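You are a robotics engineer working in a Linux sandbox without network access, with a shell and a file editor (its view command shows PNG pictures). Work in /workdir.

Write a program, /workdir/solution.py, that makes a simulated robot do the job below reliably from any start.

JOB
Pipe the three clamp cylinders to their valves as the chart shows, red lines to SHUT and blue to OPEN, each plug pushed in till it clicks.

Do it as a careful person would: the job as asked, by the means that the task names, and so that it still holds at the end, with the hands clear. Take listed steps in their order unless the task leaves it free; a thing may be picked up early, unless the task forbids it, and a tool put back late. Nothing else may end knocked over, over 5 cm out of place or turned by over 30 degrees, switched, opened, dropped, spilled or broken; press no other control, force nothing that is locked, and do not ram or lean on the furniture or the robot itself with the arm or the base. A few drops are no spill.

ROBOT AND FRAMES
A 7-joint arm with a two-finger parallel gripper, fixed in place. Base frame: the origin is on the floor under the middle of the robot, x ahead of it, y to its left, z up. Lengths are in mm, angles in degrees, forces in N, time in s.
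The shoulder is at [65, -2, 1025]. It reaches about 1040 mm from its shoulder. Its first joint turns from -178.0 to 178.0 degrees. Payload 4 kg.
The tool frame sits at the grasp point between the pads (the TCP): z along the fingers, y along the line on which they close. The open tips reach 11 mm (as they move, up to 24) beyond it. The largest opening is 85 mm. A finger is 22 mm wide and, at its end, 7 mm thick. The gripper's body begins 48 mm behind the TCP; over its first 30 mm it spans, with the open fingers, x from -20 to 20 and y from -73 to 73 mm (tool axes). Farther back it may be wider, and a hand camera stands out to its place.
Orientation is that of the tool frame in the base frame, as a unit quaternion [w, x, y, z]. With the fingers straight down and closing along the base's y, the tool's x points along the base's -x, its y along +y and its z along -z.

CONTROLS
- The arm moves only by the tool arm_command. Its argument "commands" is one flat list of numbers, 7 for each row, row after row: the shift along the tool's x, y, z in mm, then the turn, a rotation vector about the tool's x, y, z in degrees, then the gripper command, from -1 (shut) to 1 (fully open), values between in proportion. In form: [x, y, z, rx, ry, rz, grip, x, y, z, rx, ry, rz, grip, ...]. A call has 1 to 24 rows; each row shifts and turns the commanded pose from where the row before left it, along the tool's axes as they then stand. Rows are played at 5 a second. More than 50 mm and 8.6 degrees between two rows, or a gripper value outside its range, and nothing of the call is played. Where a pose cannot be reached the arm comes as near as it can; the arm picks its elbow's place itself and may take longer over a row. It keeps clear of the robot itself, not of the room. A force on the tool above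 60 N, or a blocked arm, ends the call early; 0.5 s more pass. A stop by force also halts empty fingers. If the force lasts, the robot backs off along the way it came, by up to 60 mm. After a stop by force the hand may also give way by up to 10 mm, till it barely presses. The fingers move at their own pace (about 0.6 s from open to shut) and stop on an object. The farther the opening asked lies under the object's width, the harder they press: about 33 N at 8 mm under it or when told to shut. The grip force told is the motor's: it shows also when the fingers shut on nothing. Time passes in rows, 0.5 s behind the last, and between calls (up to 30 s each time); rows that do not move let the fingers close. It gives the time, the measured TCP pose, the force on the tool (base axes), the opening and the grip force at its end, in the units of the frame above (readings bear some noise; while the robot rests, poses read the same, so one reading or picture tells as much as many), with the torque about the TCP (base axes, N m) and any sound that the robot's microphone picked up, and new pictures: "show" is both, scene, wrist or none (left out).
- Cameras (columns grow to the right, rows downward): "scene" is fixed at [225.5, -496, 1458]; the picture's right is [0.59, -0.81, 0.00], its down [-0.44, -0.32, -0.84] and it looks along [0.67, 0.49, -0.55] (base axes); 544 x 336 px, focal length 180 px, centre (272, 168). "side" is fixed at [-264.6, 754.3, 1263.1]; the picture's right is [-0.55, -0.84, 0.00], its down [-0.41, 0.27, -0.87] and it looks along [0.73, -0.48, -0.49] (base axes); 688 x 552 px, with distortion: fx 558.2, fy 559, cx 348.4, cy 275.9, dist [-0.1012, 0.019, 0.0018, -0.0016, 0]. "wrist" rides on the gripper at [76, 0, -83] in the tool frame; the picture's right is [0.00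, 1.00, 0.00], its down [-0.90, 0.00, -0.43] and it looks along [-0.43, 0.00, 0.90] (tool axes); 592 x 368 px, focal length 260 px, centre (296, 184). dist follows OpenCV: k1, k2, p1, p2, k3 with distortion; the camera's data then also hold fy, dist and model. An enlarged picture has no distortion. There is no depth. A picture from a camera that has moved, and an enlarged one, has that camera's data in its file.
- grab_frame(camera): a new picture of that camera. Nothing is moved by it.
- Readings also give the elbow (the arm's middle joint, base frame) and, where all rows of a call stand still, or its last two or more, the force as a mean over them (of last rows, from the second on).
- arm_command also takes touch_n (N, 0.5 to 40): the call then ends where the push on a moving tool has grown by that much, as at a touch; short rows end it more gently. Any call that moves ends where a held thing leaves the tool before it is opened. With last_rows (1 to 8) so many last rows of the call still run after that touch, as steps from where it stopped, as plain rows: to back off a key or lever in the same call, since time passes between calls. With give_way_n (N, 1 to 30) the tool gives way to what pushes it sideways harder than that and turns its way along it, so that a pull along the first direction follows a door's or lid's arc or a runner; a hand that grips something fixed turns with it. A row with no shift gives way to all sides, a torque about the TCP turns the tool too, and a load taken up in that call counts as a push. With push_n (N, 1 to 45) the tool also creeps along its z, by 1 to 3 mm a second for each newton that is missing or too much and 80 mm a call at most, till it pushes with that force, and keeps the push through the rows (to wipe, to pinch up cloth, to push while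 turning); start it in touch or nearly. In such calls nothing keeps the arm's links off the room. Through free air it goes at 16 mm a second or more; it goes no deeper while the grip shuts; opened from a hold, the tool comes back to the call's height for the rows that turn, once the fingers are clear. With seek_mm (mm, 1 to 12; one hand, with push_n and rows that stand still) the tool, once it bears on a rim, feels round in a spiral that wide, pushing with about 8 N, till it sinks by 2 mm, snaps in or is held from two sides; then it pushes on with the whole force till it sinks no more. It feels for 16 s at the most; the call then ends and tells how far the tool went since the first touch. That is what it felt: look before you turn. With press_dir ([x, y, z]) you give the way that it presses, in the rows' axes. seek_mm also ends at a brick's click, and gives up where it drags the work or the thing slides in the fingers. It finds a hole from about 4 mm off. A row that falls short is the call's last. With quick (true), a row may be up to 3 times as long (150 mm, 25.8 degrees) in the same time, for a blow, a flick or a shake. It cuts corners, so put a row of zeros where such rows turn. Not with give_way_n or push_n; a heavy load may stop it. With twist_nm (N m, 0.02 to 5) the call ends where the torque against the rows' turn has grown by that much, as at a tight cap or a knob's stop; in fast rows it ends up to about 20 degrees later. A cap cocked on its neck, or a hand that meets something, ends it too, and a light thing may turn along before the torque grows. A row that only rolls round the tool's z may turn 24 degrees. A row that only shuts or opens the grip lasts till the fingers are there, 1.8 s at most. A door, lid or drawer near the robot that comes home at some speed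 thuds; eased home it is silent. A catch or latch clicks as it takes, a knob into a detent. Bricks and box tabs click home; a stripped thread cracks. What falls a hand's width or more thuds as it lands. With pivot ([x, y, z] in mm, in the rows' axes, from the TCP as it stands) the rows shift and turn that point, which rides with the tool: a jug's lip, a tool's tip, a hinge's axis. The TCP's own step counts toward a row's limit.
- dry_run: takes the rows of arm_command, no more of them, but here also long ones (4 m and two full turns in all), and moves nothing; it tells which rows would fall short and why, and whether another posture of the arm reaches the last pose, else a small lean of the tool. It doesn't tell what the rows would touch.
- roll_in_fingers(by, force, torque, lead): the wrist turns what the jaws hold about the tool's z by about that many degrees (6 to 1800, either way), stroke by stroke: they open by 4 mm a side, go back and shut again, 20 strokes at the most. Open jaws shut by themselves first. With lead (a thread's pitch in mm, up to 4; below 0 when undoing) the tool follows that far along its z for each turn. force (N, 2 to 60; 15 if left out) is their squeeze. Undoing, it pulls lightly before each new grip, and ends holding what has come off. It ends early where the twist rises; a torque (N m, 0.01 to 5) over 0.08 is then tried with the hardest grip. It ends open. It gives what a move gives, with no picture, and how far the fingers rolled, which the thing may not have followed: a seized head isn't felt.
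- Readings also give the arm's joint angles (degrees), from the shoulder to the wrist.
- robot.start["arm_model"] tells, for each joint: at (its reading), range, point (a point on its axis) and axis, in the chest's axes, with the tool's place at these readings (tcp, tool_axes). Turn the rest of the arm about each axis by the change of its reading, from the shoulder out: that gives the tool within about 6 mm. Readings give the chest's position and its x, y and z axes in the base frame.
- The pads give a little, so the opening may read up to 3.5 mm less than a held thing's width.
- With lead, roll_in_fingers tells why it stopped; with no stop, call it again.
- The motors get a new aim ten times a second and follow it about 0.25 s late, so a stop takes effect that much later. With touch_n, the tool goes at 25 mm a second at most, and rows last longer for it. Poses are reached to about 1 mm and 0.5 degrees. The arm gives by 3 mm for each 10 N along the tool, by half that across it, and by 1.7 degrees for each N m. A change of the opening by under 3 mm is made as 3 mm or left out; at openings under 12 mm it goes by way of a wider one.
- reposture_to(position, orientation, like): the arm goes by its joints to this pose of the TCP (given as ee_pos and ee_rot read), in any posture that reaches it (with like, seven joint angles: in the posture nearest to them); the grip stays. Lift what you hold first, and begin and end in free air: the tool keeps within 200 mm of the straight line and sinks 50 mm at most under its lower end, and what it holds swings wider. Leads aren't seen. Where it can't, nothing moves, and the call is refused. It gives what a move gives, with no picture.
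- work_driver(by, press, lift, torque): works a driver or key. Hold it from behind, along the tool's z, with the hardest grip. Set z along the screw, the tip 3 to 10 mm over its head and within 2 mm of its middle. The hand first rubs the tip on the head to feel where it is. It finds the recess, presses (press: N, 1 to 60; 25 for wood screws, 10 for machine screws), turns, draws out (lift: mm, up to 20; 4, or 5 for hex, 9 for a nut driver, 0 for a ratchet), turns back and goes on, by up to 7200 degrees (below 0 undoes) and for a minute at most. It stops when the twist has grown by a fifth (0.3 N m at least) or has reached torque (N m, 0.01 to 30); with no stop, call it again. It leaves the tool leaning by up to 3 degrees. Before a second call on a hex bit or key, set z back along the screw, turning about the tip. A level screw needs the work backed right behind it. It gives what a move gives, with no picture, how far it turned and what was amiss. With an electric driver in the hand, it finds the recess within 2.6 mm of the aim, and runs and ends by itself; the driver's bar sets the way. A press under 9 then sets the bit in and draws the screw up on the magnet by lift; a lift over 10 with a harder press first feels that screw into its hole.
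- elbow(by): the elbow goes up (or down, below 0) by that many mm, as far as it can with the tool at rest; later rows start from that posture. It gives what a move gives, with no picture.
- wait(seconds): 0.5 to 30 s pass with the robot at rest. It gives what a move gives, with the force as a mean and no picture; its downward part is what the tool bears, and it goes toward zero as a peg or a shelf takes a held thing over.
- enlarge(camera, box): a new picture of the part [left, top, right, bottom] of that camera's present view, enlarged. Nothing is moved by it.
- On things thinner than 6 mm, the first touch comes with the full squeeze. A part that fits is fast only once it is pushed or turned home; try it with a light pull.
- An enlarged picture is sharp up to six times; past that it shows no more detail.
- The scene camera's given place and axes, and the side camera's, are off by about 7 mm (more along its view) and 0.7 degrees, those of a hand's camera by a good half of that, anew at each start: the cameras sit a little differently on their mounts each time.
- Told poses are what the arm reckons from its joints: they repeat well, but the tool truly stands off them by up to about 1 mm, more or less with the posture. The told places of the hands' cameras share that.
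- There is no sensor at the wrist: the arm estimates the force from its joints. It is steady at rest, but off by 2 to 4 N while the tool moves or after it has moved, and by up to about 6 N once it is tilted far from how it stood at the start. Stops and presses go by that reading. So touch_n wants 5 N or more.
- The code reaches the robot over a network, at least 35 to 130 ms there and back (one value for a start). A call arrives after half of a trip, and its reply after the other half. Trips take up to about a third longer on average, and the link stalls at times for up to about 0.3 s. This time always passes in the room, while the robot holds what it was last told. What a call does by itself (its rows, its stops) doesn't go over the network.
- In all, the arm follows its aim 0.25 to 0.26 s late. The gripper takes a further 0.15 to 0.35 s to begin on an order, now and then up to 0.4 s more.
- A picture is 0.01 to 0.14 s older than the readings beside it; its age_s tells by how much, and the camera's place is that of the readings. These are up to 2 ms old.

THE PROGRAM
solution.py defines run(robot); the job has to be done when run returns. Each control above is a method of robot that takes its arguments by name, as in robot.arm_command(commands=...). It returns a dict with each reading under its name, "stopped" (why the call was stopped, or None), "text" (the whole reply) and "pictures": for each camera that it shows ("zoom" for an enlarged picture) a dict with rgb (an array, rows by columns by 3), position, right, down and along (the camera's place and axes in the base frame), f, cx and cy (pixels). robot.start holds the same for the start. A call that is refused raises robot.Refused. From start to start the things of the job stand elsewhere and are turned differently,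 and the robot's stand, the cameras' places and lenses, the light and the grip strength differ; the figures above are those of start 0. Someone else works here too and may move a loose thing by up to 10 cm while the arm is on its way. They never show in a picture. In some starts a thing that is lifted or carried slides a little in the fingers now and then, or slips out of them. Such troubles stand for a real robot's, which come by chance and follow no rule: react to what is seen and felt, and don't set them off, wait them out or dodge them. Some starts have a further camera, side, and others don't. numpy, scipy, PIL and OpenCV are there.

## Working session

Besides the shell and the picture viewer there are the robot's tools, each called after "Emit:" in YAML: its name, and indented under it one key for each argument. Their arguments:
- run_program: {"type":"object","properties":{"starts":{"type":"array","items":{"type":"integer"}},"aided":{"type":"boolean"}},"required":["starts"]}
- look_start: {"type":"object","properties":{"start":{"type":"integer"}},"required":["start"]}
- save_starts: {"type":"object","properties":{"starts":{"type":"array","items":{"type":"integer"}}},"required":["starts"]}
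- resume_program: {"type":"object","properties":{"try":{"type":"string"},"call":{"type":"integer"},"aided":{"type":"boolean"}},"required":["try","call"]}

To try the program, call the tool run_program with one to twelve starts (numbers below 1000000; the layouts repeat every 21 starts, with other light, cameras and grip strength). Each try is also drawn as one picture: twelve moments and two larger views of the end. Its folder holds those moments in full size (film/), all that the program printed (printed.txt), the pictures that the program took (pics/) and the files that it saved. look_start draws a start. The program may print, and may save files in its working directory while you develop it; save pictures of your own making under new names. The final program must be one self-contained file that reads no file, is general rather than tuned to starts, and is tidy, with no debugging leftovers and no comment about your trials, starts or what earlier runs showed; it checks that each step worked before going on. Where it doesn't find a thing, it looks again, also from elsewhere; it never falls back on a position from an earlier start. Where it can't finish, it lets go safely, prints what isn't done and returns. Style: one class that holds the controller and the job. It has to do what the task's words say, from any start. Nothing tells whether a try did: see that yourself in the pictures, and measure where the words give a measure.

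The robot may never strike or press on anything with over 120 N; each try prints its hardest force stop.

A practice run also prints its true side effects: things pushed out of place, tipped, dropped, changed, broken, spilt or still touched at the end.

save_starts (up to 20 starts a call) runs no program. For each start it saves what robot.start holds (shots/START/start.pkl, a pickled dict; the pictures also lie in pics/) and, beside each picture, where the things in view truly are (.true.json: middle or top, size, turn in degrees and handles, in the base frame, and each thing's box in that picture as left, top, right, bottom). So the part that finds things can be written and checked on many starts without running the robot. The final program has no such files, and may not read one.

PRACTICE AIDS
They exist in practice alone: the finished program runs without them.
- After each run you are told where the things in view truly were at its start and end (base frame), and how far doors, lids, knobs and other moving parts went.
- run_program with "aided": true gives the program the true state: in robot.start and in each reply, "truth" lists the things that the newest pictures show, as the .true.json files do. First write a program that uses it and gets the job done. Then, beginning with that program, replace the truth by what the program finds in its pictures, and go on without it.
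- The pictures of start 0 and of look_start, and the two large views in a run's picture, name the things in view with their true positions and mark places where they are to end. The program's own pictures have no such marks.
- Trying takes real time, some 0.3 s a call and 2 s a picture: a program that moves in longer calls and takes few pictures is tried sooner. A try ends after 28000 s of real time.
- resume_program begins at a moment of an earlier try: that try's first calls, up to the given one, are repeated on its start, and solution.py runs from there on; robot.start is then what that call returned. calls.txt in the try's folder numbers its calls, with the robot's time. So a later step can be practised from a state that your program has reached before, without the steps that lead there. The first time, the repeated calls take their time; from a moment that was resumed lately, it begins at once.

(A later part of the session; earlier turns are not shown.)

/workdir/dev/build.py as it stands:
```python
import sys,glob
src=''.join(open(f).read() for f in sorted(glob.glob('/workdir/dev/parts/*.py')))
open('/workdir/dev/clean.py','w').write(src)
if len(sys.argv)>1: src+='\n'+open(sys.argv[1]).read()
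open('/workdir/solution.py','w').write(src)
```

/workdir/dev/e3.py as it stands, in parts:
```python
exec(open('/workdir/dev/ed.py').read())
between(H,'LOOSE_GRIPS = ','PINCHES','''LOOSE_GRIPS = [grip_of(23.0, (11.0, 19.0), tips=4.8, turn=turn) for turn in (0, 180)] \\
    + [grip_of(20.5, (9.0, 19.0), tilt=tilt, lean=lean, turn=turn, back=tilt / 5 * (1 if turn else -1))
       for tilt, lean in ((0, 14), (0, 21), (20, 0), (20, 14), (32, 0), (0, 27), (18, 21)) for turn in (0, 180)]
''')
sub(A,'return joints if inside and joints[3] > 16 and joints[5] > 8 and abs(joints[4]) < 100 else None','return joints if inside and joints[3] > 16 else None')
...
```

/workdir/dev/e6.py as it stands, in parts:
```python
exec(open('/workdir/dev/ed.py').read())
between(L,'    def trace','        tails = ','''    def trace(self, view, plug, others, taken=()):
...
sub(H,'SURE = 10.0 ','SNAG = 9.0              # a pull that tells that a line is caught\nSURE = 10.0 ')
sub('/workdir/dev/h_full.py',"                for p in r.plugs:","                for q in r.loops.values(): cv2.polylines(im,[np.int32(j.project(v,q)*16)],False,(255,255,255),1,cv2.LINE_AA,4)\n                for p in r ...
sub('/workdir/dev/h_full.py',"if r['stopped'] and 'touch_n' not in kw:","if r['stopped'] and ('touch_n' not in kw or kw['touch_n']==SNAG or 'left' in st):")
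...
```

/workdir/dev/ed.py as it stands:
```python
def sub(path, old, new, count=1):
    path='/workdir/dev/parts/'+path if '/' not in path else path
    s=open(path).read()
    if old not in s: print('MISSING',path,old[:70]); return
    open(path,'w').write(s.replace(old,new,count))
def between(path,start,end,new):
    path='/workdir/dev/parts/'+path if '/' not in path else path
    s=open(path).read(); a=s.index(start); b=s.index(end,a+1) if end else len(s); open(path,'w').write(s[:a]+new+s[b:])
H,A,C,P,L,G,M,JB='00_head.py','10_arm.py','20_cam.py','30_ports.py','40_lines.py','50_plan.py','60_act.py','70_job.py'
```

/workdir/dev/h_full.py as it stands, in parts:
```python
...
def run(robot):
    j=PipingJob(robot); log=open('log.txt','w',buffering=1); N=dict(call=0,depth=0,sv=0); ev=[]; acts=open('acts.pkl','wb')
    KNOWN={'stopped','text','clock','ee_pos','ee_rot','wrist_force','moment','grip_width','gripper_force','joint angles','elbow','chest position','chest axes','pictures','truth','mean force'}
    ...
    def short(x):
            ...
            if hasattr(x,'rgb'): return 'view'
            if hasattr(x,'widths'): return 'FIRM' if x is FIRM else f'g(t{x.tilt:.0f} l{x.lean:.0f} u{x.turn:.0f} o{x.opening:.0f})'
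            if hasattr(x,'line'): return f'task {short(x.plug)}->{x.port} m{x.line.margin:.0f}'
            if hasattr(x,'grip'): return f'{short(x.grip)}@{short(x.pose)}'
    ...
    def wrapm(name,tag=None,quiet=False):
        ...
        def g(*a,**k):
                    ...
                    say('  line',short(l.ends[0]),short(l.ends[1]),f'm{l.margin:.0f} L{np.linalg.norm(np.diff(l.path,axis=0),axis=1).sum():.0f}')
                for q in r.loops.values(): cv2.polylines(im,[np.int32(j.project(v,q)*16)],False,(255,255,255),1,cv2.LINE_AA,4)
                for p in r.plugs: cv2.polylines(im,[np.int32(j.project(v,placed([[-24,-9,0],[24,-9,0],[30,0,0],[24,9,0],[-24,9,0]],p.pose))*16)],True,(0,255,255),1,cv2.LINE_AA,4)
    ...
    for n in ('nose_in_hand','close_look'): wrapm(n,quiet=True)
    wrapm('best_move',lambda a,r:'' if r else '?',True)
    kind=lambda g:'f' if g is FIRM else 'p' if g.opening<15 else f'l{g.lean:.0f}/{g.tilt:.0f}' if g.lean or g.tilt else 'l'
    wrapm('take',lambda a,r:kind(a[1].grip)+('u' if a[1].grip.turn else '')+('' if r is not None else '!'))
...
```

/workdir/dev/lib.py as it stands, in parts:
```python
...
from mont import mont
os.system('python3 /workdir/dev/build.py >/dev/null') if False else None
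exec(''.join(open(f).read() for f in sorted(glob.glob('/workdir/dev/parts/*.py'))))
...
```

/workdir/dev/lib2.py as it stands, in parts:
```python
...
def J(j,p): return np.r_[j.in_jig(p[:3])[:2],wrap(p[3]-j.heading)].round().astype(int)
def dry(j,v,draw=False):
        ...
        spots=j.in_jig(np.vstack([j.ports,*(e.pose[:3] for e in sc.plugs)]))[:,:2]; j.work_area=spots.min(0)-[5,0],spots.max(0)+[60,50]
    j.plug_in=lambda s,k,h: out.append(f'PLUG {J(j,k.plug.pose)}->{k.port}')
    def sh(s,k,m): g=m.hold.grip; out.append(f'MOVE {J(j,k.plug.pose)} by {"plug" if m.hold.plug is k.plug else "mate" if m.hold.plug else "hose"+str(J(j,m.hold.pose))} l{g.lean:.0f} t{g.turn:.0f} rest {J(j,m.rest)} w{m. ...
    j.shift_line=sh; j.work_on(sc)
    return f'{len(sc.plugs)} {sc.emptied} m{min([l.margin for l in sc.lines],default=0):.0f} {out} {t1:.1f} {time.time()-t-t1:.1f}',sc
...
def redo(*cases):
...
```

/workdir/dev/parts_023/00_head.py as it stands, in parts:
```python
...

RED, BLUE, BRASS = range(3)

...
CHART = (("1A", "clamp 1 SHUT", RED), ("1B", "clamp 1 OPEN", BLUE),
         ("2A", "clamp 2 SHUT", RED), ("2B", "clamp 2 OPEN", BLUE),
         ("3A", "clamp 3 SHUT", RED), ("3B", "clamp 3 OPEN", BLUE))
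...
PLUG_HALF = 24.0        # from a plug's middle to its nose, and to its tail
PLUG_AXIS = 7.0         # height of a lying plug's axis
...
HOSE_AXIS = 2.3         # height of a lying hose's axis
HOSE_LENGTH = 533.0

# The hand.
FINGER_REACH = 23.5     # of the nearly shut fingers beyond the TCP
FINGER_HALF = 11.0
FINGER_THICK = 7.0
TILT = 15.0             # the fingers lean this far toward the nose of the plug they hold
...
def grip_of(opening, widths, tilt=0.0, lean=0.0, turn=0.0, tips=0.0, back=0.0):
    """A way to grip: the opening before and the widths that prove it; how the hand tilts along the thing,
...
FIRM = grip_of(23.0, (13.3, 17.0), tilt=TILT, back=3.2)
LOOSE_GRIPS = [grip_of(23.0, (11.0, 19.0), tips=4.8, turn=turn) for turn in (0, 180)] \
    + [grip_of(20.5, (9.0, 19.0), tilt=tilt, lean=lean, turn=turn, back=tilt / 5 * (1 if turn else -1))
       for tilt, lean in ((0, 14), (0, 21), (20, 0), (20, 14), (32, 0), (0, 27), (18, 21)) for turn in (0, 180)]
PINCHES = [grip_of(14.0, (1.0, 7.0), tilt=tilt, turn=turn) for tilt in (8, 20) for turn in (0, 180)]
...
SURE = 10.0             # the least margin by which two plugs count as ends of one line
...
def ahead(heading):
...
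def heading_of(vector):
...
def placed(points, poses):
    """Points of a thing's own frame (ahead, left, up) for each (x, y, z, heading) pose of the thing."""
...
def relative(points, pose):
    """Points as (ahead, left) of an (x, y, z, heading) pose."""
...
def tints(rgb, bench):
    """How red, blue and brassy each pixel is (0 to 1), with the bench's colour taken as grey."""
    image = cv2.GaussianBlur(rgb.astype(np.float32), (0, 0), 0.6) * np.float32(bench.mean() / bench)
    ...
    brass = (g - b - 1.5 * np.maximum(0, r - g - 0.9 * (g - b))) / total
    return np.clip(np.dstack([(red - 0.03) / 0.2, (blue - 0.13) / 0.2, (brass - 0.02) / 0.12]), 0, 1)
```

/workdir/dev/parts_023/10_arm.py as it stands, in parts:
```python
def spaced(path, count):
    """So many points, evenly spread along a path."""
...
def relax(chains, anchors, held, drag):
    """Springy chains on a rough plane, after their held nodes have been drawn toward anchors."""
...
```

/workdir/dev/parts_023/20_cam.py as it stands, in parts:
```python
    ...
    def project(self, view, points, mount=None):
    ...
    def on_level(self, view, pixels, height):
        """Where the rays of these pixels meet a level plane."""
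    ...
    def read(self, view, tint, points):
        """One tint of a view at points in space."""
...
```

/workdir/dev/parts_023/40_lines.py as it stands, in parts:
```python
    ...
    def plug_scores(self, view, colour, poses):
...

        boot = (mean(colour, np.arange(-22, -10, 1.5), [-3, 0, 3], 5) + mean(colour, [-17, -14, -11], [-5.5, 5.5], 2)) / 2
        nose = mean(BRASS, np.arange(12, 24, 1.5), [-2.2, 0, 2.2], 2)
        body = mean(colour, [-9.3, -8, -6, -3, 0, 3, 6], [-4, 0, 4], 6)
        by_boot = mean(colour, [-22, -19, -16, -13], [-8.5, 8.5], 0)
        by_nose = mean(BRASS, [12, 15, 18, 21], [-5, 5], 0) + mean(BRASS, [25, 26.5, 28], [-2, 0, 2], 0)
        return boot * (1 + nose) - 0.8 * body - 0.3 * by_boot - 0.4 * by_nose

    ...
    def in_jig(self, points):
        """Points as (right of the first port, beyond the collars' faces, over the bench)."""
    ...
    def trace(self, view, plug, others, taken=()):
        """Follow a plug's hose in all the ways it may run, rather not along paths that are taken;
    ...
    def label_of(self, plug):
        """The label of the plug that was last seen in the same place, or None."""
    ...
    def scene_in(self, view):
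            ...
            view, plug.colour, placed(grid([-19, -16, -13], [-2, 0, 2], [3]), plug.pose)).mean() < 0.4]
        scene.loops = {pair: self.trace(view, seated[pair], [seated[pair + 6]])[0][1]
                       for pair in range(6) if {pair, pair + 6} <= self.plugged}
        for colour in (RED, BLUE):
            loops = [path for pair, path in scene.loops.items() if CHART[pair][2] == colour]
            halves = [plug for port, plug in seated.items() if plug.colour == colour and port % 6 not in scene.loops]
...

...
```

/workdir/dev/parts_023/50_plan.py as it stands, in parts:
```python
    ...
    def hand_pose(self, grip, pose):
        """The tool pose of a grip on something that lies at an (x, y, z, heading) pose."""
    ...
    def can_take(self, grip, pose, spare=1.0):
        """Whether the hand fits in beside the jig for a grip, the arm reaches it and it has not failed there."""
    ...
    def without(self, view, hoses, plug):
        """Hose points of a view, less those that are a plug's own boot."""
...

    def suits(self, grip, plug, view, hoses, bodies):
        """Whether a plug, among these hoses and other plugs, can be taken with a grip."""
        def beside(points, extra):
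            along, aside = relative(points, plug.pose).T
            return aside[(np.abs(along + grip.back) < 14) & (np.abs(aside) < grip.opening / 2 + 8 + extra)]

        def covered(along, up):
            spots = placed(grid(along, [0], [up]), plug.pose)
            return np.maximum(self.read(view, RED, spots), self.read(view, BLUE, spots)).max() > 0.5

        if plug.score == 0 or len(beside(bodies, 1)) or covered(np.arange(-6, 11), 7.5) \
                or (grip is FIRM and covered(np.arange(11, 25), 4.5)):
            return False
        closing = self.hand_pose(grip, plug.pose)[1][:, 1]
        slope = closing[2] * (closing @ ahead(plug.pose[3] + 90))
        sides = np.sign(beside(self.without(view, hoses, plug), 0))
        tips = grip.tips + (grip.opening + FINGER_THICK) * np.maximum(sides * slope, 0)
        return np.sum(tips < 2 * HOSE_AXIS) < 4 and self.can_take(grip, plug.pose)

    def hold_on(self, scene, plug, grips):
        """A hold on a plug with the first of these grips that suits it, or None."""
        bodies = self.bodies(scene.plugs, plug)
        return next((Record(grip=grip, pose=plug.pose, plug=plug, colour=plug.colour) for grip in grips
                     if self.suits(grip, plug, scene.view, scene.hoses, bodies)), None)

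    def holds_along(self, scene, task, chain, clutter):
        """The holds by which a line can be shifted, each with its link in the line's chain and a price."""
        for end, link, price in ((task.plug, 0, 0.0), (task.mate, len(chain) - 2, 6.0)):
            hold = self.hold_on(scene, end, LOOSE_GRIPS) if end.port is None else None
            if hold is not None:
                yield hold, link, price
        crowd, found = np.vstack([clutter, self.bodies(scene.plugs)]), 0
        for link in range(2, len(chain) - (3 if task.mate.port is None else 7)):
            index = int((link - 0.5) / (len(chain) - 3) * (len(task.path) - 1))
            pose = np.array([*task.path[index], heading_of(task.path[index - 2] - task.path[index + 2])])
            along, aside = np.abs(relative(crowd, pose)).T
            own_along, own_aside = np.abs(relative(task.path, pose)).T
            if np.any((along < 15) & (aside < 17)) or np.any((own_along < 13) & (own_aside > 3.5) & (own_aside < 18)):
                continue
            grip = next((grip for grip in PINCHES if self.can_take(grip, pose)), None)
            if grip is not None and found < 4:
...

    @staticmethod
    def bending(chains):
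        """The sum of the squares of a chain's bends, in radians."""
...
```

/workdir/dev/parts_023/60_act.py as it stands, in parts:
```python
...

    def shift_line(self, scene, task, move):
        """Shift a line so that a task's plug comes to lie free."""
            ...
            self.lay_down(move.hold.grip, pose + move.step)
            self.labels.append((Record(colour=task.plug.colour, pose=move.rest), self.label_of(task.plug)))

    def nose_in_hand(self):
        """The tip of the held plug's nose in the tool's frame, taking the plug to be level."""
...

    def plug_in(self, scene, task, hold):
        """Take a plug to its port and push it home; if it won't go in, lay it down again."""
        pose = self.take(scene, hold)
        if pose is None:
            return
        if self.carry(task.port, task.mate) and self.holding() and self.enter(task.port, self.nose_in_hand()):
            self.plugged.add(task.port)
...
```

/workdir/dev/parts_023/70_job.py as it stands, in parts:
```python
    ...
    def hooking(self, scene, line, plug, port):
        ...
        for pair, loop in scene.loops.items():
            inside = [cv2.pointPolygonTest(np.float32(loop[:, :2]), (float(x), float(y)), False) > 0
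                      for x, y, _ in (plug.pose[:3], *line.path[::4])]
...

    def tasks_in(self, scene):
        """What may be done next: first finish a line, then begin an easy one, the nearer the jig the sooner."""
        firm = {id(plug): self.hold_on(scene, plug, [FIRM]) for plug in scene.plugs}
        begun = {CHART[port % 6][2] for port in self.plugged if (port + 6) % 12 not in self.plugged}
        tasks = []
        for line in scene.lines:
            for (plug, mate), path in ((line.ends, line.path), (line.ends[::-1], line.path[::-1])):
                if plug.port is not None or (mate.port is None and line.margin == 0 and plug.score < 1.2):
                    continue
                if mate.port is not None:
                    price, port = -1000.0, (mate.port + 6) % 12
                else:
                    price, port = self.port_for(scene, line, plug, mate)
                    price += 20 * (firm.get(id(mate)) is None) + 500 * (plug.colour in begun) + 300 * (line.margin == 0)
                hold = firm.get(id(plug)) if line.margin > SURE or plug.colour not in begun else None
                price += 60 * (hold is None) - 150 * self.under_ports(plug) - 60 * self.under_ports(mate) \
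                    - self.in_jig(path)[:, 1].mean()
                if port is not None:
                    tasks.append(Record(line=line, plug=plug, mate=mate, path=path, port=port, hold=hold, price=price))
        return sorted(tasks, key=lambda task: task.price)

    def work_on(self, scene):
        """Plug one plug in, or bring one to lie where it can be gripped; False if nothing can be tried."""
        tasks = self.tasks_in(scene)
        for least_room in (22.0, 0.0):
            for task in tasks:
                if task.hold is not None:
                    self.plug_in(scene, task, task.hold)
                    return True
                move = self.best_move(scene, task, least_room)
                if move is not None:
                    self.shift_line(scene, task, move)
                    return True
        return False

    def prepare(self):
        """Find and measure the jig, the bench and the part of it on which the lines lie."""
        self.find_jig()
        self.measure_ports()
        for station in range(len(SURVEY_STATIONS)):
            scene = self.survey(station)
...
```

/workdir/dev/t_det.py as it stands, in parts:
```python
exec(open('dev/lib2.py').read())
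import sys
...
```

View /workdir/dev/v.png

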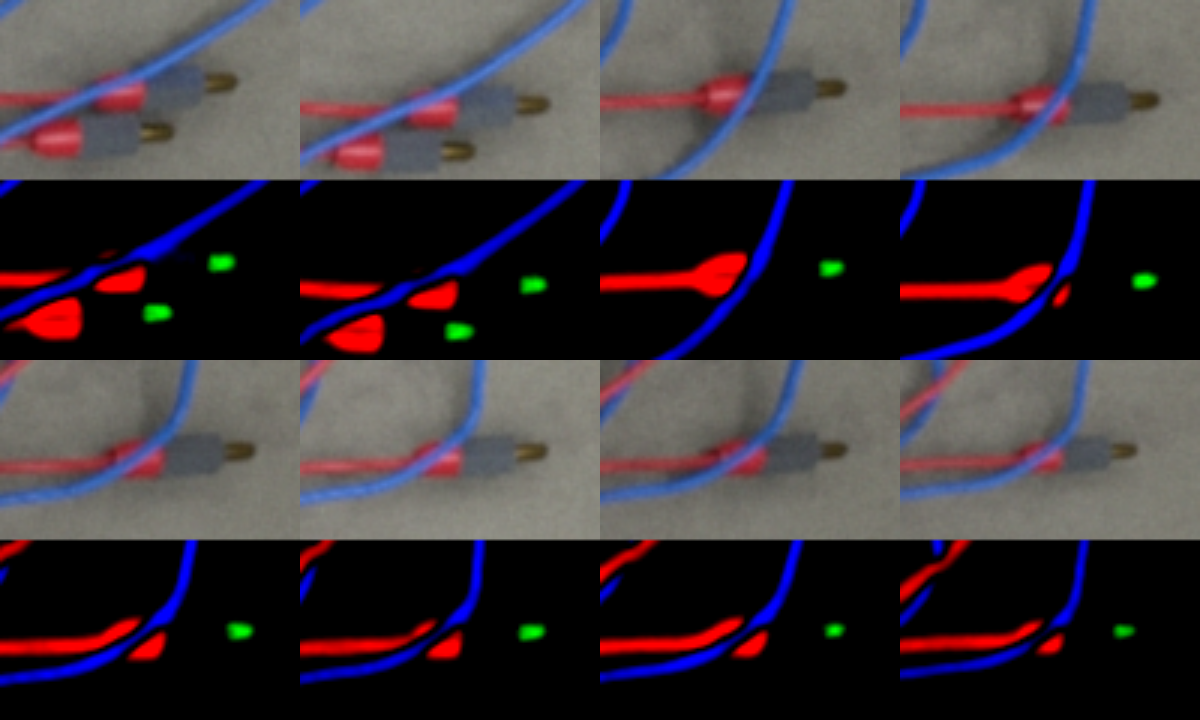

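```bash
cd /workdir; cat > dev/e7.py <<'E'
exec(open('dev/ed.py').read())
sub(H,'RED, BLUE, BRASS = range(3)','RED, BLUE, BRASS, EITHER = range(4)')
sub(H,'''"""How red, blue and brassy each pixel is (0 to 1), with the bench's colour taken as grey."""''',
 '''"""How red, blue, brassy and red or blue in any mix each pixel is (0 to 1), the bench being grey."""''')
sub(H,'''    return np.clip(np.dstack([(red - 0.03) / 0.2, (blue - 0.13) / 0.2, (brass - 0.02) / 0.12]), 0, 1)''',
'''    either = (np.maximum(r, b) - g) / total
    return np.clip((np.dstack([red, blue, brass, either]) - [0.03, 0.13, 0.02, 0.06]) / [0.2, 0.2, 0.12, 0.07],
                   0, 1).astype(np.float32)''')
sub(H,'''for turn in (0, 180)]
PINCHES''','''for turn in (0, 180)] \\
    + [grip_of(20.5, (9.0, 19.0), tips=tips, turn=turn, back=back)
       for tips in (0.0, 4.8) for back in (-13.0, 17.0) for turn in (0, 180)]
PINCHES''')
sub(L,'''        boot = (mean(colour, np.arange(-22, -10, 1.5), [-3, 0, 3], 5) + mean(colour, [-17, -14, -11], [-5.5, 5.5], 2)) / 2
        nose = mean(BRASS, np.arange(12, 24, 1.5), [-2.2, 0, 2.2], 2)
''','''        boot, covered = ((mean(tint, np.arange(-22, -10, 1.5), [-3, 0, 3], 5)
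                          + mean(tint, [-17, -14, -11], [-5.5, 5.5], 2)) / 2 for tint in (colour, EITHER))
        nose = mean(BRASS, np.arange(12, 24, 1.5), [-2.2, 0, 2.2], 2)
        hidden = np.minimum(4 * nose, 1) * np.clip(covered - boot - 0.05, 0, boot)
''')
sub(L,'return boot * (1 + nose) - 0.8','return boot * (1 + nose) + hidden - 0.8')
# loops as lines
sub(L,'''        scene.loops = {pair: self.trace(view, seated[pair], [seated[pair + 6]])[0][1]
                       for pair in range(6) if {pair, pair + 6} <= self.plugged}''',
'''        scene.loops = {pair: Record(ends=(seated[pair], seated[pair + 6]),
                                    path=self.trace(view, seated[pair], [seated[pair + 6]])[0][1])
                       for pair in range(6) if {pair, pair + 6} <= self.plugged}''')
sub(L,'loops = [path for pair, path in scene.loops.items()','loops = [loop.path for pair, loop in scene.loops.items()')
sub(JB,'np.float32(loop[:, :2]), (float','np.float32(loop.path[:, :2]), (float')
between(G,'    def suits(','    @staticmethod','''    def suits(self, grip, plug, view, hoses, bodies):
        """Whether a plug, among these hoses and other plugs, can be taken with a grip."""
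        def beside(points, extra):
            along, aside = relative(points, plug.pose).T
            return aside[(np.abs(along + grip.back) < 14) & (np.abs(aside) < grip.opening / 2 + 8 + extra)]

        alongs = np.arange(-22, 25)
        top = placed(np.column_stack([alongs, 0 * alongs, np.where(alongs > 10, 4.5, 7.5)]), plug.pose)
        crossings = alongs[np.maximum(self.read(view, 1 - plug.colour, top),
                                      self.read(view, plug.colour, top) * (alongs > -7)) > 0.5]
        if plug.score == 0 or len(beside(bodies, 1)) or np.any(np.abs(crossings + grip.back) < 12) \\
                or (grip is FIRM and np.any(crossings > 0)):
            return False
        closing = self.hand_pose(grip, plug.pose)[1][:, 1]
        slope = closing[2] * (closing @ ahead(plug.pose[3] + 90))
        asides = beside(self.without(view, hoses, plug), 0)
        sides = np.sign(asides[np.abs(asides) > 4.5])
        tips = grip.tips + (grip.opening + FINGER_THICK) * np.maximum(sides * slope, 0)
        hose_top = 2 * HOSE_AXIS + (2 * PLUG_AXIS if len(crossings) else 0)
        return np.sum(tips < hose_top) < 4 and self.can_take(grip, plug.pose)

    def hold_on(self, scene, plug, grips):
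        """A hold on a plug with the first of these grips that suits it, or None."""
        bodies = self.bodies(scene.plugs, plug)
        return next((Record(grip=grip, pose=plug.pose, plug=plug, colour=plug.colour) for grip in grips
                     if self.suits(grip, plug, scene.view, scene.hoses, bodies)), None)

    def clutter_for(self, scene, line):
        """Points of all that lies on the bench, but for a line's hose and its first plug."""
        hoses = self.without(scene.view, scene.hoses, line.ends[0])
        return np.vstack([hoses[cKDTree(line.path[:, :2]).query(hoses[:, :2])[0] > 5.5],
                          self.bodies(scene.plugs, line.ends[0]),
                          *(other.path for other in (*scene.lines, *scene.loops.values())
                            if all(end is not line.ends[0] for end in other.ends))])

    def holds_along(self, scene, line, target):
        """The holds by which a line can be shifted near a plug, each with its link in the line's chain and a price."""
        for end, link in zip(line.ends, (0, LINKS + 1)):
            hold = self.hold_on(scene, end, LOOSE_GRIPS) if end.port is None else None
            if hold is not None:
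                yield hold, link, min(6.0, np.linalg.norm((end.pose - target.pose)[:2]) / 38)
        crowd, found = np.vstack([self.clutter_for(scene, line), self.bodies(scene.plugs)]), 0
        first, last = (2 if end.port is None else 6 for end in line.ends)
        spots = {link: int((link - 0.5) / LINKS * (len(line.path) - 1)) for link in range(first, LINKS + 2 - last)}
        distances = np.linalg.norm(line.path[:, :2] - target.pose[:2], axis=1)
        for link, index in sorted(spots.items(), key=lambda spot: distances[spot[1]]):
            pose = np.array([*line.path[index], heading_of(line.path[index - 2] - line.path[index + 2])])
            along, aside = np.abs(relative(crowd, pose)).T
            own_along, own_aside = np.abs(relative(line.path, pose)).T
            if np.any((along < 15) & (aside < 17)) or np.any((own_along < 13) & (own_aside > 3.5) & (own_aside < 18)):
                continue
            grip = next((grip for grip in PINCHES if self.can_take(grip, pose)), None)
            if grip is not None and found < 4:
                found += 1
                yield Record(grip=grip, pose=pose, plug=None, colour=line.ends[0].colour), link, 2 + distances[index] / 38

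    def outcomes(self, line, chain, link, pose, moves):
        """Where a line's chain comes to rest after one link, held at a pose, has made each of the moves."""
        fixed, held = np.zeros((2, len(chain)))
        drag = np.r_[3.0, 3.0, np.ones(len(chain) - 4), 3.0, 3.0]
        for end, way in zip(line.ends, (1, -1)):
            if end.port is not None:
                fixed[::way][:2], drag[::way][:5] = 1, 0.1
        held[link:link + 2] = 1
        lifted = np.where(np.abs(np.arange(len(chain)) - link - 0.5) < 2, 0.2, 1) * drag
        gripped = relative(np.column_stack([chain[link:link + 2], [0, 0]]), pose)
        chains = np.tile(chain, (len(moves), 1, 1))
        anchors = chains.copy()
        for part in np.linspace(0.2, 1, 5):
            anchors[:, link:link + 2] = placed(np.column_stack([gripped, [0, 0]]), pose + moves * part)[..., :2]
            chains = relax(chains, anchors, held + fixed, lifted)
        for _ in range(2):
            chains = relax(chains, anchors, fixed, drag)
        return chains

    def shifts_of(self, scene, line, target):
        """For each hold on a line near a plug: the moves it allows, the chains they leave and their prices."""
        noses = [placed([[10, 0, 0]], end.pose) for end in line.ends]
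        chain = np.vstack([noses[0], spaced(line.path, LINKS + 1), noses[1]])[:, :2]
        for hold, link, price in self.holds_along(scene, line, target):
            moves = np.array([[*(ahead(way + length) * length), turn] for way in range(0, 360, 15)
                              for length in (25, 40, 58, 80, 110, 150) for turn in (0, -20, 20)])
            for end, tail, links in zip(line.ends, chain[[1, -2]], (link - 0.5, LINKS + 0.5 - link)):
                if end.port is not None:
                    moves = moves[np.linalg.norm((hold.pose + moves)[:, :2] - tail, axis=1) < HOSE_LENGTH * links / LINKS - 30]
            if len(moves):
                chains = self.outcomes(line, chain, link, hold.pose, moves)
                travel = np.linalg.norm(chains - chain, axis=2)
                prices = price + 0.04 * travel[:, 0] + 0.12 * travel.mean(1) + 0.03 * np.abs(moves[:, 3]) \\
                    + 4 * (self.bending(chains) - self.bending(chain))
                keep = self.straying(chains) < self.straying(chain) + 8
                yield hold, moves[keep], chains[keep], prices[keep]

    def first_feasible(self, moves, check=lambda move: True):
        """The move of most worth whose hold can be put down where it is taken to, or None."""
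        return next((move for move in sorted(moves, key=lambda move: -move.worth)
                     if check(move) and self.can_take(move.hold.grip, move.hold.pose + move.step)), None)

    def freeing_move(self, scene, task, least_room):
        """The least upsetting shift of a line after which its plug should lie free for a firm grip, or None."""
        plug, options = task.ends[0], []
        crowd = cKDTree(self.clutter_for(scene, task)[:, :2])
        failed = cKDTree([pose[:2] for pose in (*self.given_up, plug.pose)])
        for hold, moves, chains, prices in self.shifts_of(scene, task, plug):
            ways = chains[:, 0] - chains[:, 1]
            rests = np.column_stack([chains[:, 1] + ways * PLUG_HALF / np.linalg.norm(ways, axis=1, keepdims=True),
                                     np.full(len(moves), self.bench + PLUG_AXIS), np.degrees(np.arctan2(*ways.T[::-1]))])
            gaps = crowd.query(placed(PLUG_SPINE, rests)[..., :2])[0] + SPINE_LEEWAY
            room = np.minimum(gaps.min(1), np.linalg.norm(chains[:, 4:] - rests[:, None, :2], axis=2).min(1) - 8)
            worth = np.minimum(room, 31) - prices - 10 * (failed.query(rests[:, :2])[0] < 22)
            options += [Record(worth=worth[k], hold=hold, step=moves[k], rest=rests[k])
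                        for k in np.flatnonzero(room > least_room)]
        return self.first_feasible(options, lambda move: self.can_take(FIRM, move.rest, 10.0))

    def clearing_move(self, scene, task):
        """The least upsetting shift that takes another line off a task's plug or out of its way, or None."""
        def room(points, plugs):
            gaps = np.linalg.norm(placed(PLUG_SPINE, [plug.pose for plug in plugs])[:, :, None, :2] - points[:, :2], axis=-1)
            return np.minimum((gaps.min(2) + SPINE_LEEWAY).min(1), 36)

        plug, options = task.ends[0], []
        for line in (*scene.lines, *scene.loops.values()):
            loose = [end for end in line.ends if end.port is None]
            plugs = [plug, *(other for other in scene.plugs if all(other is not end for end in (plug, *loose)))]
            before = room(np.vstack([line.path, self.bodies(loose)]), plugs)
            if before[0] > 21 or any(end is plug for end in line.ends):
                continue
            for hold, moves, chains, prices in self.shifts_of(scene, line, plug):
                for move, chain, price in zip(moves, chains, prices):
                    after = room(spaced(chain, 80), plugs)
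                    if after[0] > 27:
                        worth = after[0] - price - 0.5 * np.maximum(before - after, 0).sum()
                        options.append(Record(worth=worth, hold=hold, step=move, rest=plug.pose))
        return self.first_feasible(options)

''')
sub(H,'''HOSE_LENGTH = 533.0
''','''HOSE_LENGTH = 533.0
LINKS = 20              # of the chain that stands for a hose when a shift is planned
# Points along a plug that need room about them for a firm grip, and how much less each of them needs.
PLUG_SPINE = [[along, 0, 0] for along in (-24, -13, -2, 9, 22)]
SPINE_LEEWAY = [12, 0, 0, 0, 8]
''')
between(JB,'    def tasks_in','    def prepare','''    def tasks_in(self, scene):
        """What may be done next: first finish a line, then begin an easy one, the nearer the jig the sooner.

        A task is a line, seen from the plug that is to go to a port, with a firm hold on it if there is one.
        """
        firm = {id(plug): self.hold_on(scene, plug, [FIRM]) for plug in scene.plugs}
        begun = {CHART[port % 6][2] for port in self.plugged if (port + 6) % 12 not in self.plugged}
        tasks = []
        for line in scene.lines:
            for (plug, mate), path in ((line.ends, line.path), (line.ends[::-1], line.path[::-1])):
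                if plug.port is not None or (mate.port is None and line.margin == 0 and plug.score < 1.2):
                    continue
                hold = firm.get(id(plug)) if line.margin > SURE or plug.colour not in begun else None
                if mate.port is not None:
                    price, port = -1000.0, (mate.port + 6) % 12
                else:
                    price, port = self.port_for(scene, line, plug, mate)
                    price += 500 * (plug.colour in begun) + 300 * (line.margin == 0)
                    if firm.get(id(mate)) is None:
                        price += 20 if hold is None or self.hold_on(scene, mate, LOOSE_GRIPS) else 220
                if hold is None:
                    price += 60 + 150 * max(0, sum(np.linalg.norm((pose - plug.pose)[:2]) < 40 for pose in self.given_up) - 2)
                price -= 150 * self.under_ports(plug) + 60 * self.under_ports(mate) + self.in_jig(path)[:, 1].mean()
                if port is not None:
                    tasks.append(Record(ends=(plug, mate), path=path, port=port, hold=hold, price=price))
        return sorted(tasks, key=lambda task: task.price)

    def work_on(self, scene):
        """Plug one plug in, or make room to grip one; False if nothing can be tried."""
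        tasks = self.tasks_in(scene)
        for hard_pressed in (False, True):
            for task in tasks:
                if task.hold is not None:
                    self.plug_in(scene, task)
                    return True
                move = self.freeing_move(scene, task, 0.0 if hard_pressed else 22.0)
                if move is None and (hard_pressed or task.ends[1].port is not None):
                    move = self.clearing_move(scene, task)
                if move is not None:
                    self.shift_line(scene, task.ends[0], move)
                    return True
        return False

''')
between(M,'    def shift_line','    def nose_in_hand','''    def shift_line(self, scene, plug, move):
        """Shift a line so that a plug comes to lie free."""
        pose = self.take(scene, move.hold)
        if pose is not None:
            self.given_up.append(plug.pose)
            self.lay_down(move.hold.grip, pose + move.step)
            self.labels.append((Record(colour=plug.colour, pose=move.rest), self.label_of(plug)))

''')
sub(M,'def plug_in(self, scene, task, hold):','def plug_in(self, scene, task):')
sub(M,'''        pose = self.take(scene, hold)
        if pose is None:
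            return
        if self.carry(task.port, task.mate)''','''        (plug, mate), pose = task.ends, self.take(scene, task.hold)
        if pose is None:
            return
        if self.carry(task.port, mate)''')
sub(M,'self.label_of(task.plug)','self.label_of(plug)')
# harness and libs
F='dev/h_full.py'
sub(F,"if hasattr(x,'line'): return f'task {short(x.plug)}->{x.port} m{x.line.margin:.0f}'","if hasattr(x,'price'): return f'task {short(x.ends[0])}->{x.port} p{x.price:.0f}'")
sub(F,"np.int32(j.project(v,q)*16)","np.int32(j.project(v,q.path)*16)")
sub(F,"wrapm('best_move',lambda a,r:'' if r else '?',True)","wrapm('freeing_move',lambda a,r:'' if r else '?',True); wrapm('clearing_move',lambda a,r:'C' if r else '',True)")
sub(F,"if g.lean or g.tilt else 'l'","if g.lean or g.tilt else f'l{g.back:+.0f}' if g.back else 'l'")
sub(F,"o{x.opening:.0f})'","o{x.opening:.0f} b{x.back:.0f})'")
F='dev/lib2.py'
sub(F,"lambda s,k,h: out.append(f'PLUG {J(j,k.plug.pose)}->{k.port}')","lambda s,k: out.append(f'PLUG {J(j,k.ends[0].pose)}->{k.port}')")
between(F,"    def sh(","    j.shift_line=sh","""    def sh(s,p,m): g=m.hold.grip; out.append(f'{"CLEAR" if m.rest is p.pose else "MOVE"} {J(j,p.pose)} by {"plug" if m.hold.plug is p else ("other" if m.hold.plug else "hose")+str(J(j,m.hold.pose))} l{g.lean:.0f} u{g.turn:.0f} b{g.back:.0f} to {J(j,m.hold.pose+m.step)} rest {J(j,m.rest)} w{m.worth:.0f}')
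""")
sub(F,"np.int32(j.project(v,q)*16)","np.int32(j.project(v,q.path)*16)")
E
python3 dev/e7.py; python3 dev/t_det.py; cat > dev/t_r.py <<'E'
exec(open('dev/lib2.py').read())
import sys
redo(*[(sys.argv[1],int(k)) for k in sys.argv[2:]])
E
python3 dev/t_r.py 023_start8 6 7 9 14 17 19 22 27
```

```text
runs/022_start2 
runs/022_start6 
runs/022_start7 
runs/022_start8 11:-1 14:+1 18:+1 45:-1 50:+1 60:+1 63:+1 64:+1 65:+1 66:+1 67:+1 68:+1
runs/023_start10 
runs/023_start11 
runs/023_start13 
runs/023_start14 
runs/023_start16 
runs/023_start8 
12 261
023_start8 6 8 [] m34 ['PLUG [-139 -121   88]->2'] 1.7 0.1 [45, 34, 34, 167]
023_start8 7 7 [] m21 ['MOVE [ 441 -161  -83] by plug l0 u0 b17 to [ 398 -201  -63] rest [ 408 -211 -102] w26'] 1.7 0.3 [45, 21, 21, 164]
023_start8 9 5 [] m11 ['MOVE [ 441 -155  -87] by plug l0 u0 b17 to [ 446 -180  -87] rest [ 448 -180  -88] w31'] 1.6 0.5 [11, 46, 11]
023_start8 14 5 [] m19 ['MOVE [ 440 -140  -80] by plug l0 u0 b17 to [ 453 -196  -80] rest [ 455 -196  -84] w29'] 1.6 0.5 [45, 19, 19]
023_start8 17 5 [] m17 ['MOVE [ 440 -140  -80] by plug l0 u0 b17 to [ 453 -196  -80] rest [ 455 -196  -84] w29'] 1.6 0.5 [46, 17, 17]
023_start8 19 5 [] m9 ['CLEAR [ 534 -134  -88] by hose[ 456 -178   94] l0 u0 b0 to [ 410 -112   94] rest [ 534 -134  -88] w24'] 1.5 0.1 [46, 9, 21]
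023_start8 22 5 [] m35 ['CLEAR [ 539 -139  -87] by hose[ 482 -165  102] l0 u0 b0 to [ 437 -100   82] rest [ 539 -139  -87] w30'] 1.5 0.3 [47, 35, 40]
023_start8 27 1 [] m164 [] 1.1 0.2 [164]
```

```bash
cd /workdir; cat > dev/e8.py <<'E'
exec(open('dev/ed.py').read())
sub(G,'''        asides = beside(self.without(view, hoses, plug), 0)
''','''        hoses, hose_top = self.without(view, hoses, plug), 2 * HOSE_AXIS
        if len(crossings):
            hose_top += 2 * PLUG_AXIS
            hoses = self.on_level(view, self.project(view, hoses), self.bench + 2 * PLUG_AXIS)
        asides = beside(hoses, 0)
''')
sub(G,'''        hose_top = 2 * HOSE_AXIS + (2 * PLUG_AXIS if len(crossings) else 0)
''','')
E
python3 dev/e8.py; python3 dev/t_r.py 023_start8 19 22 27 28 29 30;  python3 dev/t_r.py 022_start8 11 12 14 16 18 60 63 66
```

```text
023_start8 19 5 [] m9 ['MOVE [ 534 -134  -88] by plug l0 u0 b-13 to [ 532 -192  -88] rest [ 535 -193  -95] w28'] 1.4 0.2 [46, 9, 21]
023_start8 22 5 [] m35 ['MOVE [ 539 -139  -87] by plug l0 u0 b-13 to [ 537 -197  -87] rest [ 540 -197  -94] w28'] 1.5 0.3 [47, 35, 40]
023_start8 27 1 [] m164 ['MOVE [ 539 -138  -85] by plug l0 u0 b-13 to [ 536 -178  -85] rest [ 539 -179  -91] w30'] 1.1 0.2 [164]
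023_start8 28 1 [] m164 ['MOVE [ 539 -139  -85] by plug l0 u0 b0 to [ 535 -179  -85] rest [ 537 -179  -91] w30'] 1.2 0.1 [164]
023_start8 29 1 [] m167 ['MOVE [ 538 -139  -85] by plug l0 u0 b0 to [ 535 -179  -85] rest [ 539 -179  -92] w29'] 1.1 0.1 [167]
023_start8 30 1 [] m162 ['MOVE [ 538 -138  -85] by plug l0 u0 b0 to [ 535 -178  -85] rest [ 538 -179  -91] w29'] 1.2 0.1 [162]
022_start8 11 6 [] m0 ['MOVE [  28 -219   80] by plug l0 u0 b0 to [  31 -194   80] rest [  29 -194   76] w37'] 1.4 0.2 [0, 40, 3, 3]
022_start8 12 7 [] m1 ['MOVE [  62 -109  105] by plug l0 u0 b0 to [ 58 -84 105] rest [ 56 -84 104] w32'] 1.5 0.7 [39, 41, 2, 1]
022_start8 14 7 [] m0 ['PLUG [ -64 -226   86]->4'] 1.5 0.1 [15, 41, 0, 74]
022_start8 16 5 [] m29 ['PLUG [ 596 -169  -88]->11'] 1.4 0.2 [40, 29, 160]
022_start8 18 6 [np.int64(6)] m0 ['PLUG [ 595 -168  -87]->11'] 1.5 0.1 [35, 0, 42, 162]
022_start8 60 1 [np.int64(8)] m166 ['MOVE [373 -35  -3] by hose[ 318 -218  -29] l0 u0 b0 to [ 343 -248  -49] rest [371 -59  -2] w-9'] 1.1 1.3 [166]
022_start8 63 1 [np.int64(10)] m30 [] 1.1 0.3 [30]
022_start8 66 1 [np.int64(10)] m30 ['MOVE [492 -20 -15] by hose[ 361 -170  -12] l0 u0 b0 to [ 407 -235  -32] rest [502 -68   2] w14'] 1.2 0.5 [30]
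```

View /workdir/dev/v.png

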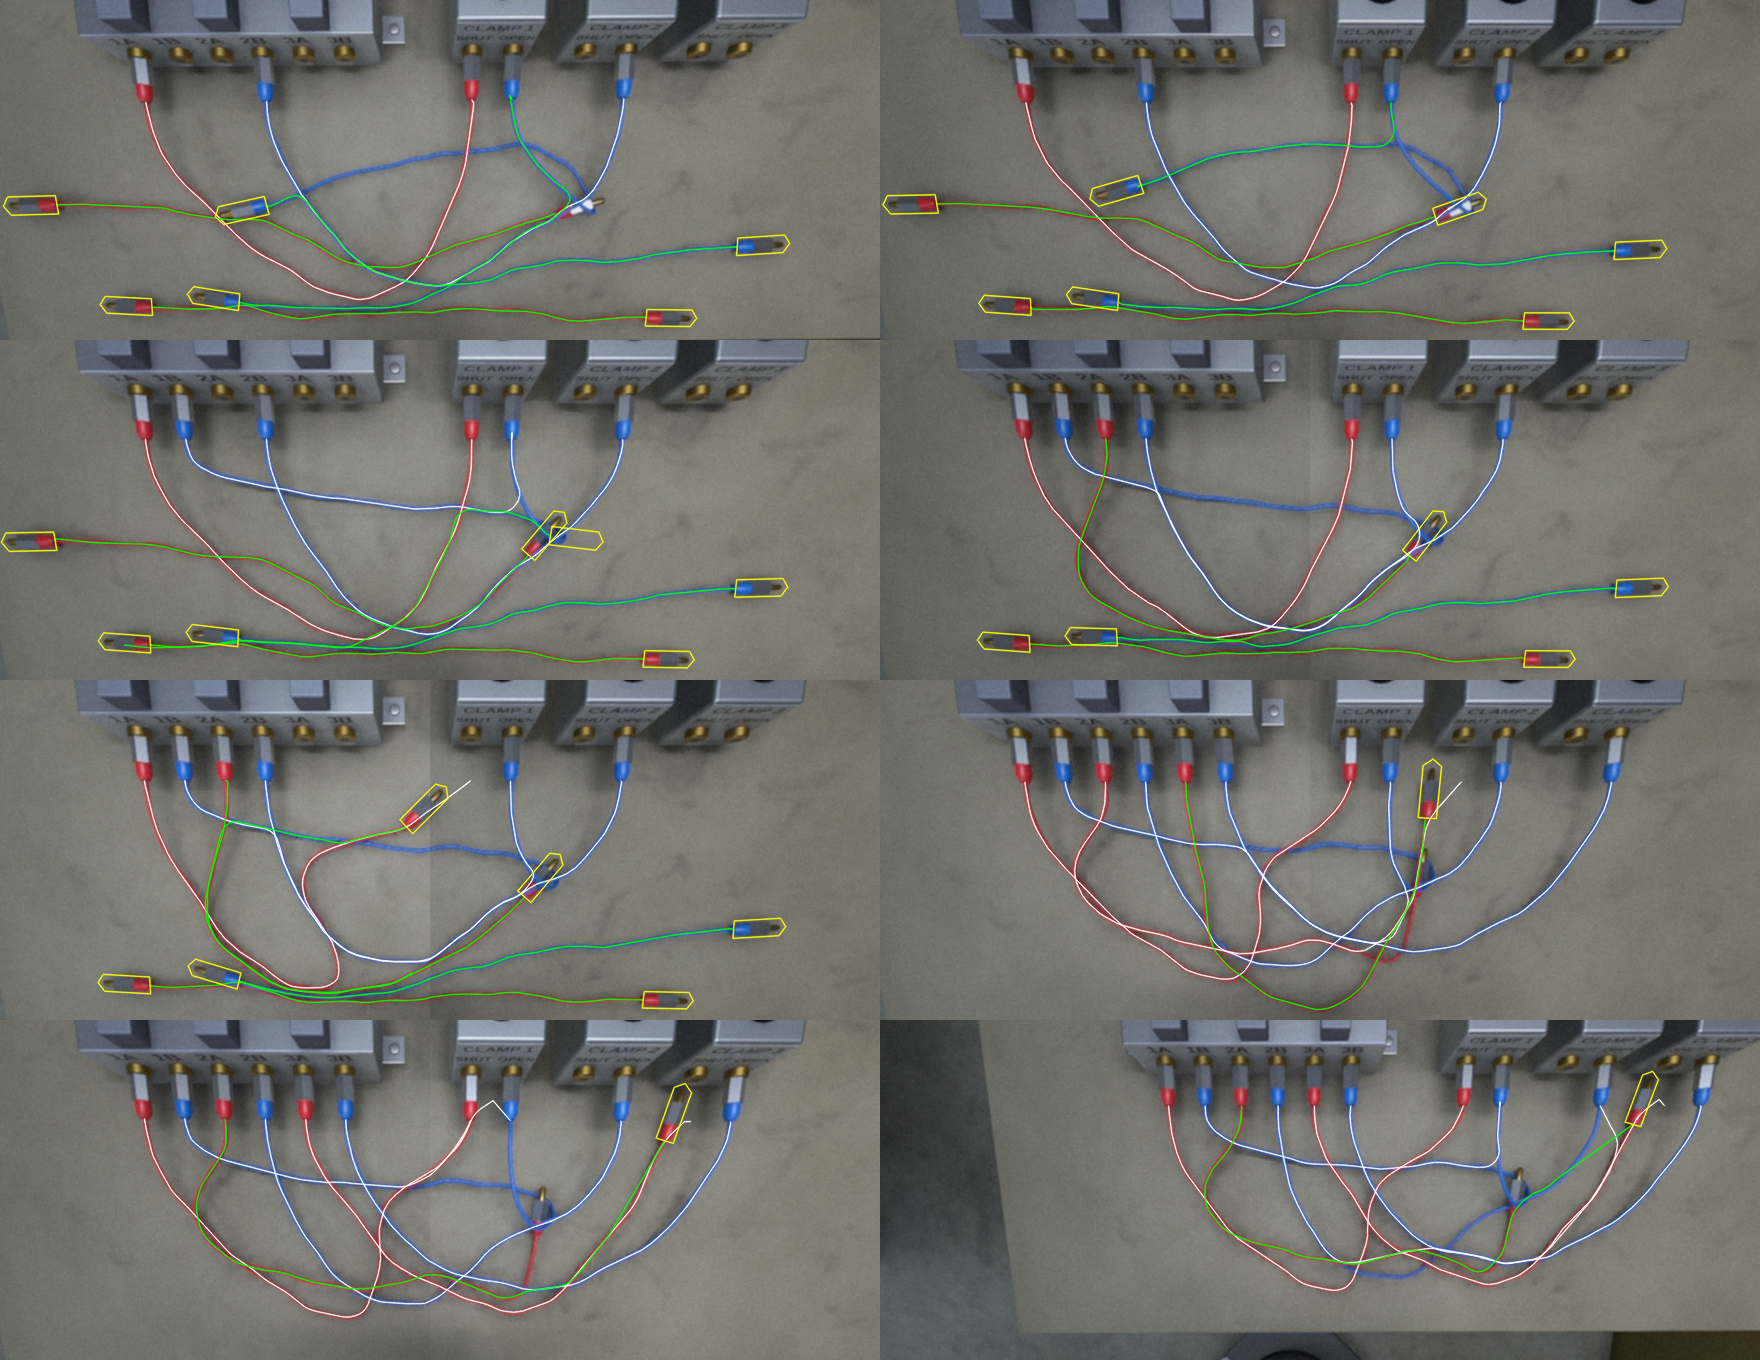

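```bash
cd /workdir; head -c 1500 dev/h_x.py; ls runs/023_start8/state*.pkl | tr '\n' ' '; sed -n 474,479p runs/023_start8/calls.txt | cut -c1-120
```

```text
np.set_printoptions(suppress=True,precision=1,linewidth=250)
def run(robot):
    robot.start.setdefault('pictures',{})['wrist']=robot.grab_frame(camera='wrist')['pictures']['wrist']
    j=PipingJob(robot); vars(j).update(dict(mount=np.array([0.39104098603923887, -2.603848366612774, 2.7118127088969337, 0.09358525500192459, -0.1637487303549489, 0.010979244902236417]),ports=np.array([[443.15812893111604, 492.27441257999595, 780.1004540484215], [468.5797227064096, 466.84461122613936, 780.1630504081365], [494.0058920804672, 441.39187075181826, 780.1055304735626], [519.5197439729066, 415.95373621169045, 780.1323128826766], [544.9993213102482, 390.5298351736433, 780.069011375353], [570.4299305547848, 365.07945425724955, 780.0005503317412], [649.6085320032324, 285.757877394532, 780.4069882812943], [675.0839015274182, 260.27786493142827, 780.2627362669714], [720.3544830869961, 215.12953129353193, 780.305975229063], [745.7825962026504, 189.68039342931948, 780.2234371456706], [790.9609457701035, 144.43517792756586, 780.1945793308656], [816.5121581368721, 119.00232044662253, 780.4801772591927]]),bench_colour=np.array([153.0, 144.0, 124.0]),bench=740.2037335860791,heading=45.00054085189383))
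    port=8; fw=ahead(j.heading); axes=tool_axes(j.heading,TILT); j.opening=0
    B=np.column_stack([ahead(j.heading-90),fw,UP]); p0,a0,q0=j.position,j.axes,np.array(j.reply['joint angles'])
    def st(t):
        r=j.reply
        print(t,(j.position-p0)@B,'rot',np.degrees(Rotation.from_matrix(j.axesruns/023_start8/state109.pkl runs/023_start8/state131.pkl runs/023_start8/state15.pkl runs/023_start8/state151.pkl runs/023_start8/state178.pkl runs/023_start8/state201.pkl runs/023_start8/state212.pkl runs/023_start8/state224.pkl runs/023_start8/state235.pkl runs/023_start8/state247.pkl runs/023_start8/state261.pkl runs/023_start8/state267.pkl runs/023_start8/state28.pkl runs/023_start8/state282.pkl runs/023_start8/state296.pkl runs/023_start8/state314.pkl runs/023_start8/state331.pkl runs/023_start8/state344.pkl runs/023_start8/state359.pkl runs/023_start8/state374.pkl runs/023_start8/state390.pkl runs/023_start8/state411.pkl runs/023_start8/state435.pkl runs/023_start8/state45.pkl runs/023_start8/state456.pkl runs/023_start8/state476.pkl runs/023_start8/state479.pkl runs/023_start8/state482.pkl runs/023_start8/state485.pkl runs/023_start8/state488.pkl runs/023_start8/state491.pkl runs/023_start8/state494.pkl runs/023_start8/state497.pkl runs/023_start8/state500.pkl runs/023_start8/state65.pkl runs/023_start8/state88.pkl 474 779.1 s arm_command
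475 779.1 s enlarge
476 780.3 s arm_command
477 782.9 s arm_command
478 783.0 s enlarge
479 783.0 s enlarge
```

```bash
cd /workdir; cat > dev/res.py <<'E'
# res.py run_dir call : build solution.py with the harness, resumed at a survey
import sys,pickle,subprocess,numpy as np
st=pickle.load(open(f'runs/{sys.argv[1]}/state{sys.argv[2]}.pkl','rb')); st['mishaps']=[]; st['given_up']=[]
subprocess.run(['python3','dev/build.py','dev/h_full.py'])
s=open('solution.py').read()
s=s.replace("    j=PipingJob(robot); log","    robot.start.setdefault('pictures',{})['wrist']=robot.grab_frame(camera='wrist')['pictures']['wrist']\n    j=PipingJob(robot); log")
s+=f"\nRESUME=pickle.loads({pickle.dumps(st)!r})\n"
open('solution.py','w').write(s)
E
python3 dev/res.py 023_start8 476
```

```text
(no output)
```

Emit:
resume_program:
  try: "023_start8"
  call: 476
  aided: true

```text
start 8: the program ran to its end; ended at 888 s after 81 calls; force stops 0; side effects: none; picture: runs/024_start8/film.png
truly, at the start (base frame, mm): red air line middle [363.0, 170.0, 743.0]; red air plug middle [168.0, 378.0, 747.0], turned 43.0 degrees; red air plug middle [558.0, -38.0, 747.0], turned 43.0 degrees; red air line middle [380.0, 292.0, 743.0]; red air plug middle [190.0, 504.0, 747.0], turned 42.0 degrees; red air plug middle [570.0, 80.0, 747.0], turned 42.0 degrees; red air line middle [472.0, 383.0, 743.0]; red air plug middle [287.0, 599.0, 747.0], turned 37.0 degrees; red air plug middle [661.0, 169.0, 747.0], turned 41.0 degrees; blue air line middle [463.0, 146.0, 743.0]; blue air plug middle [253.0, 339.0, 747.0], turned 47.0 degrees; blue air plug middle [673.0, -47.0, 747.0], turned 47.0 degrees; blue air line middle [554.0, 173.0, 743.0]; blue air plug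 middle [346.0, 368.0, 747.0], turned 47.0 degrees; blue air plug middle [762.0, -22.0, 747.0], turned 47.0 degrees; blue air line middle [513.0, 263.0, 743.0]
truly, at the end (base frame, mm): red air line middle [506.0, 180.0, 757.0]; red air plug middle [467.0, 384.0, 780.0], turned -45.0 degrees; red air plug middle [713.0, 138.0, 780.0], turned 137.0 degrees; red air line middle [450.0, 235.0, 756.0]; red air plug middle [416.0, 435.0, 780.0], turned -44.0 degrees; red air plug middle [643.0, 208.0, 780.0], turned 138.0 degrees; red air line middle [399.0, 288.0, 755.0]; red air plug middle [366.0, 486.0, 780.0], turned -45.0 degrees; red air plug middle [572.0, 279.0, 780.0], turned 135.0 degrees; blue air line middle [539.0, 149.0, 755.0]; blue air plug middle [493.0, 358.0, 780.0], turned -44.0 degrees; blue air plug middle [737.0, 111.0, 780.0], turned 167.0 degrees; blue air line middle [424.0, 255.0, 756.0]; blue air plug middle [391.0, 460.0, 780.0], turned -45.0 degrees; blue air plug middle [598.0, 254.0, 780.0], turned 136.0 degrees; blue air line middle [513.0, 193.0, 755.0]
l-13 f P8 out11:2.5
```

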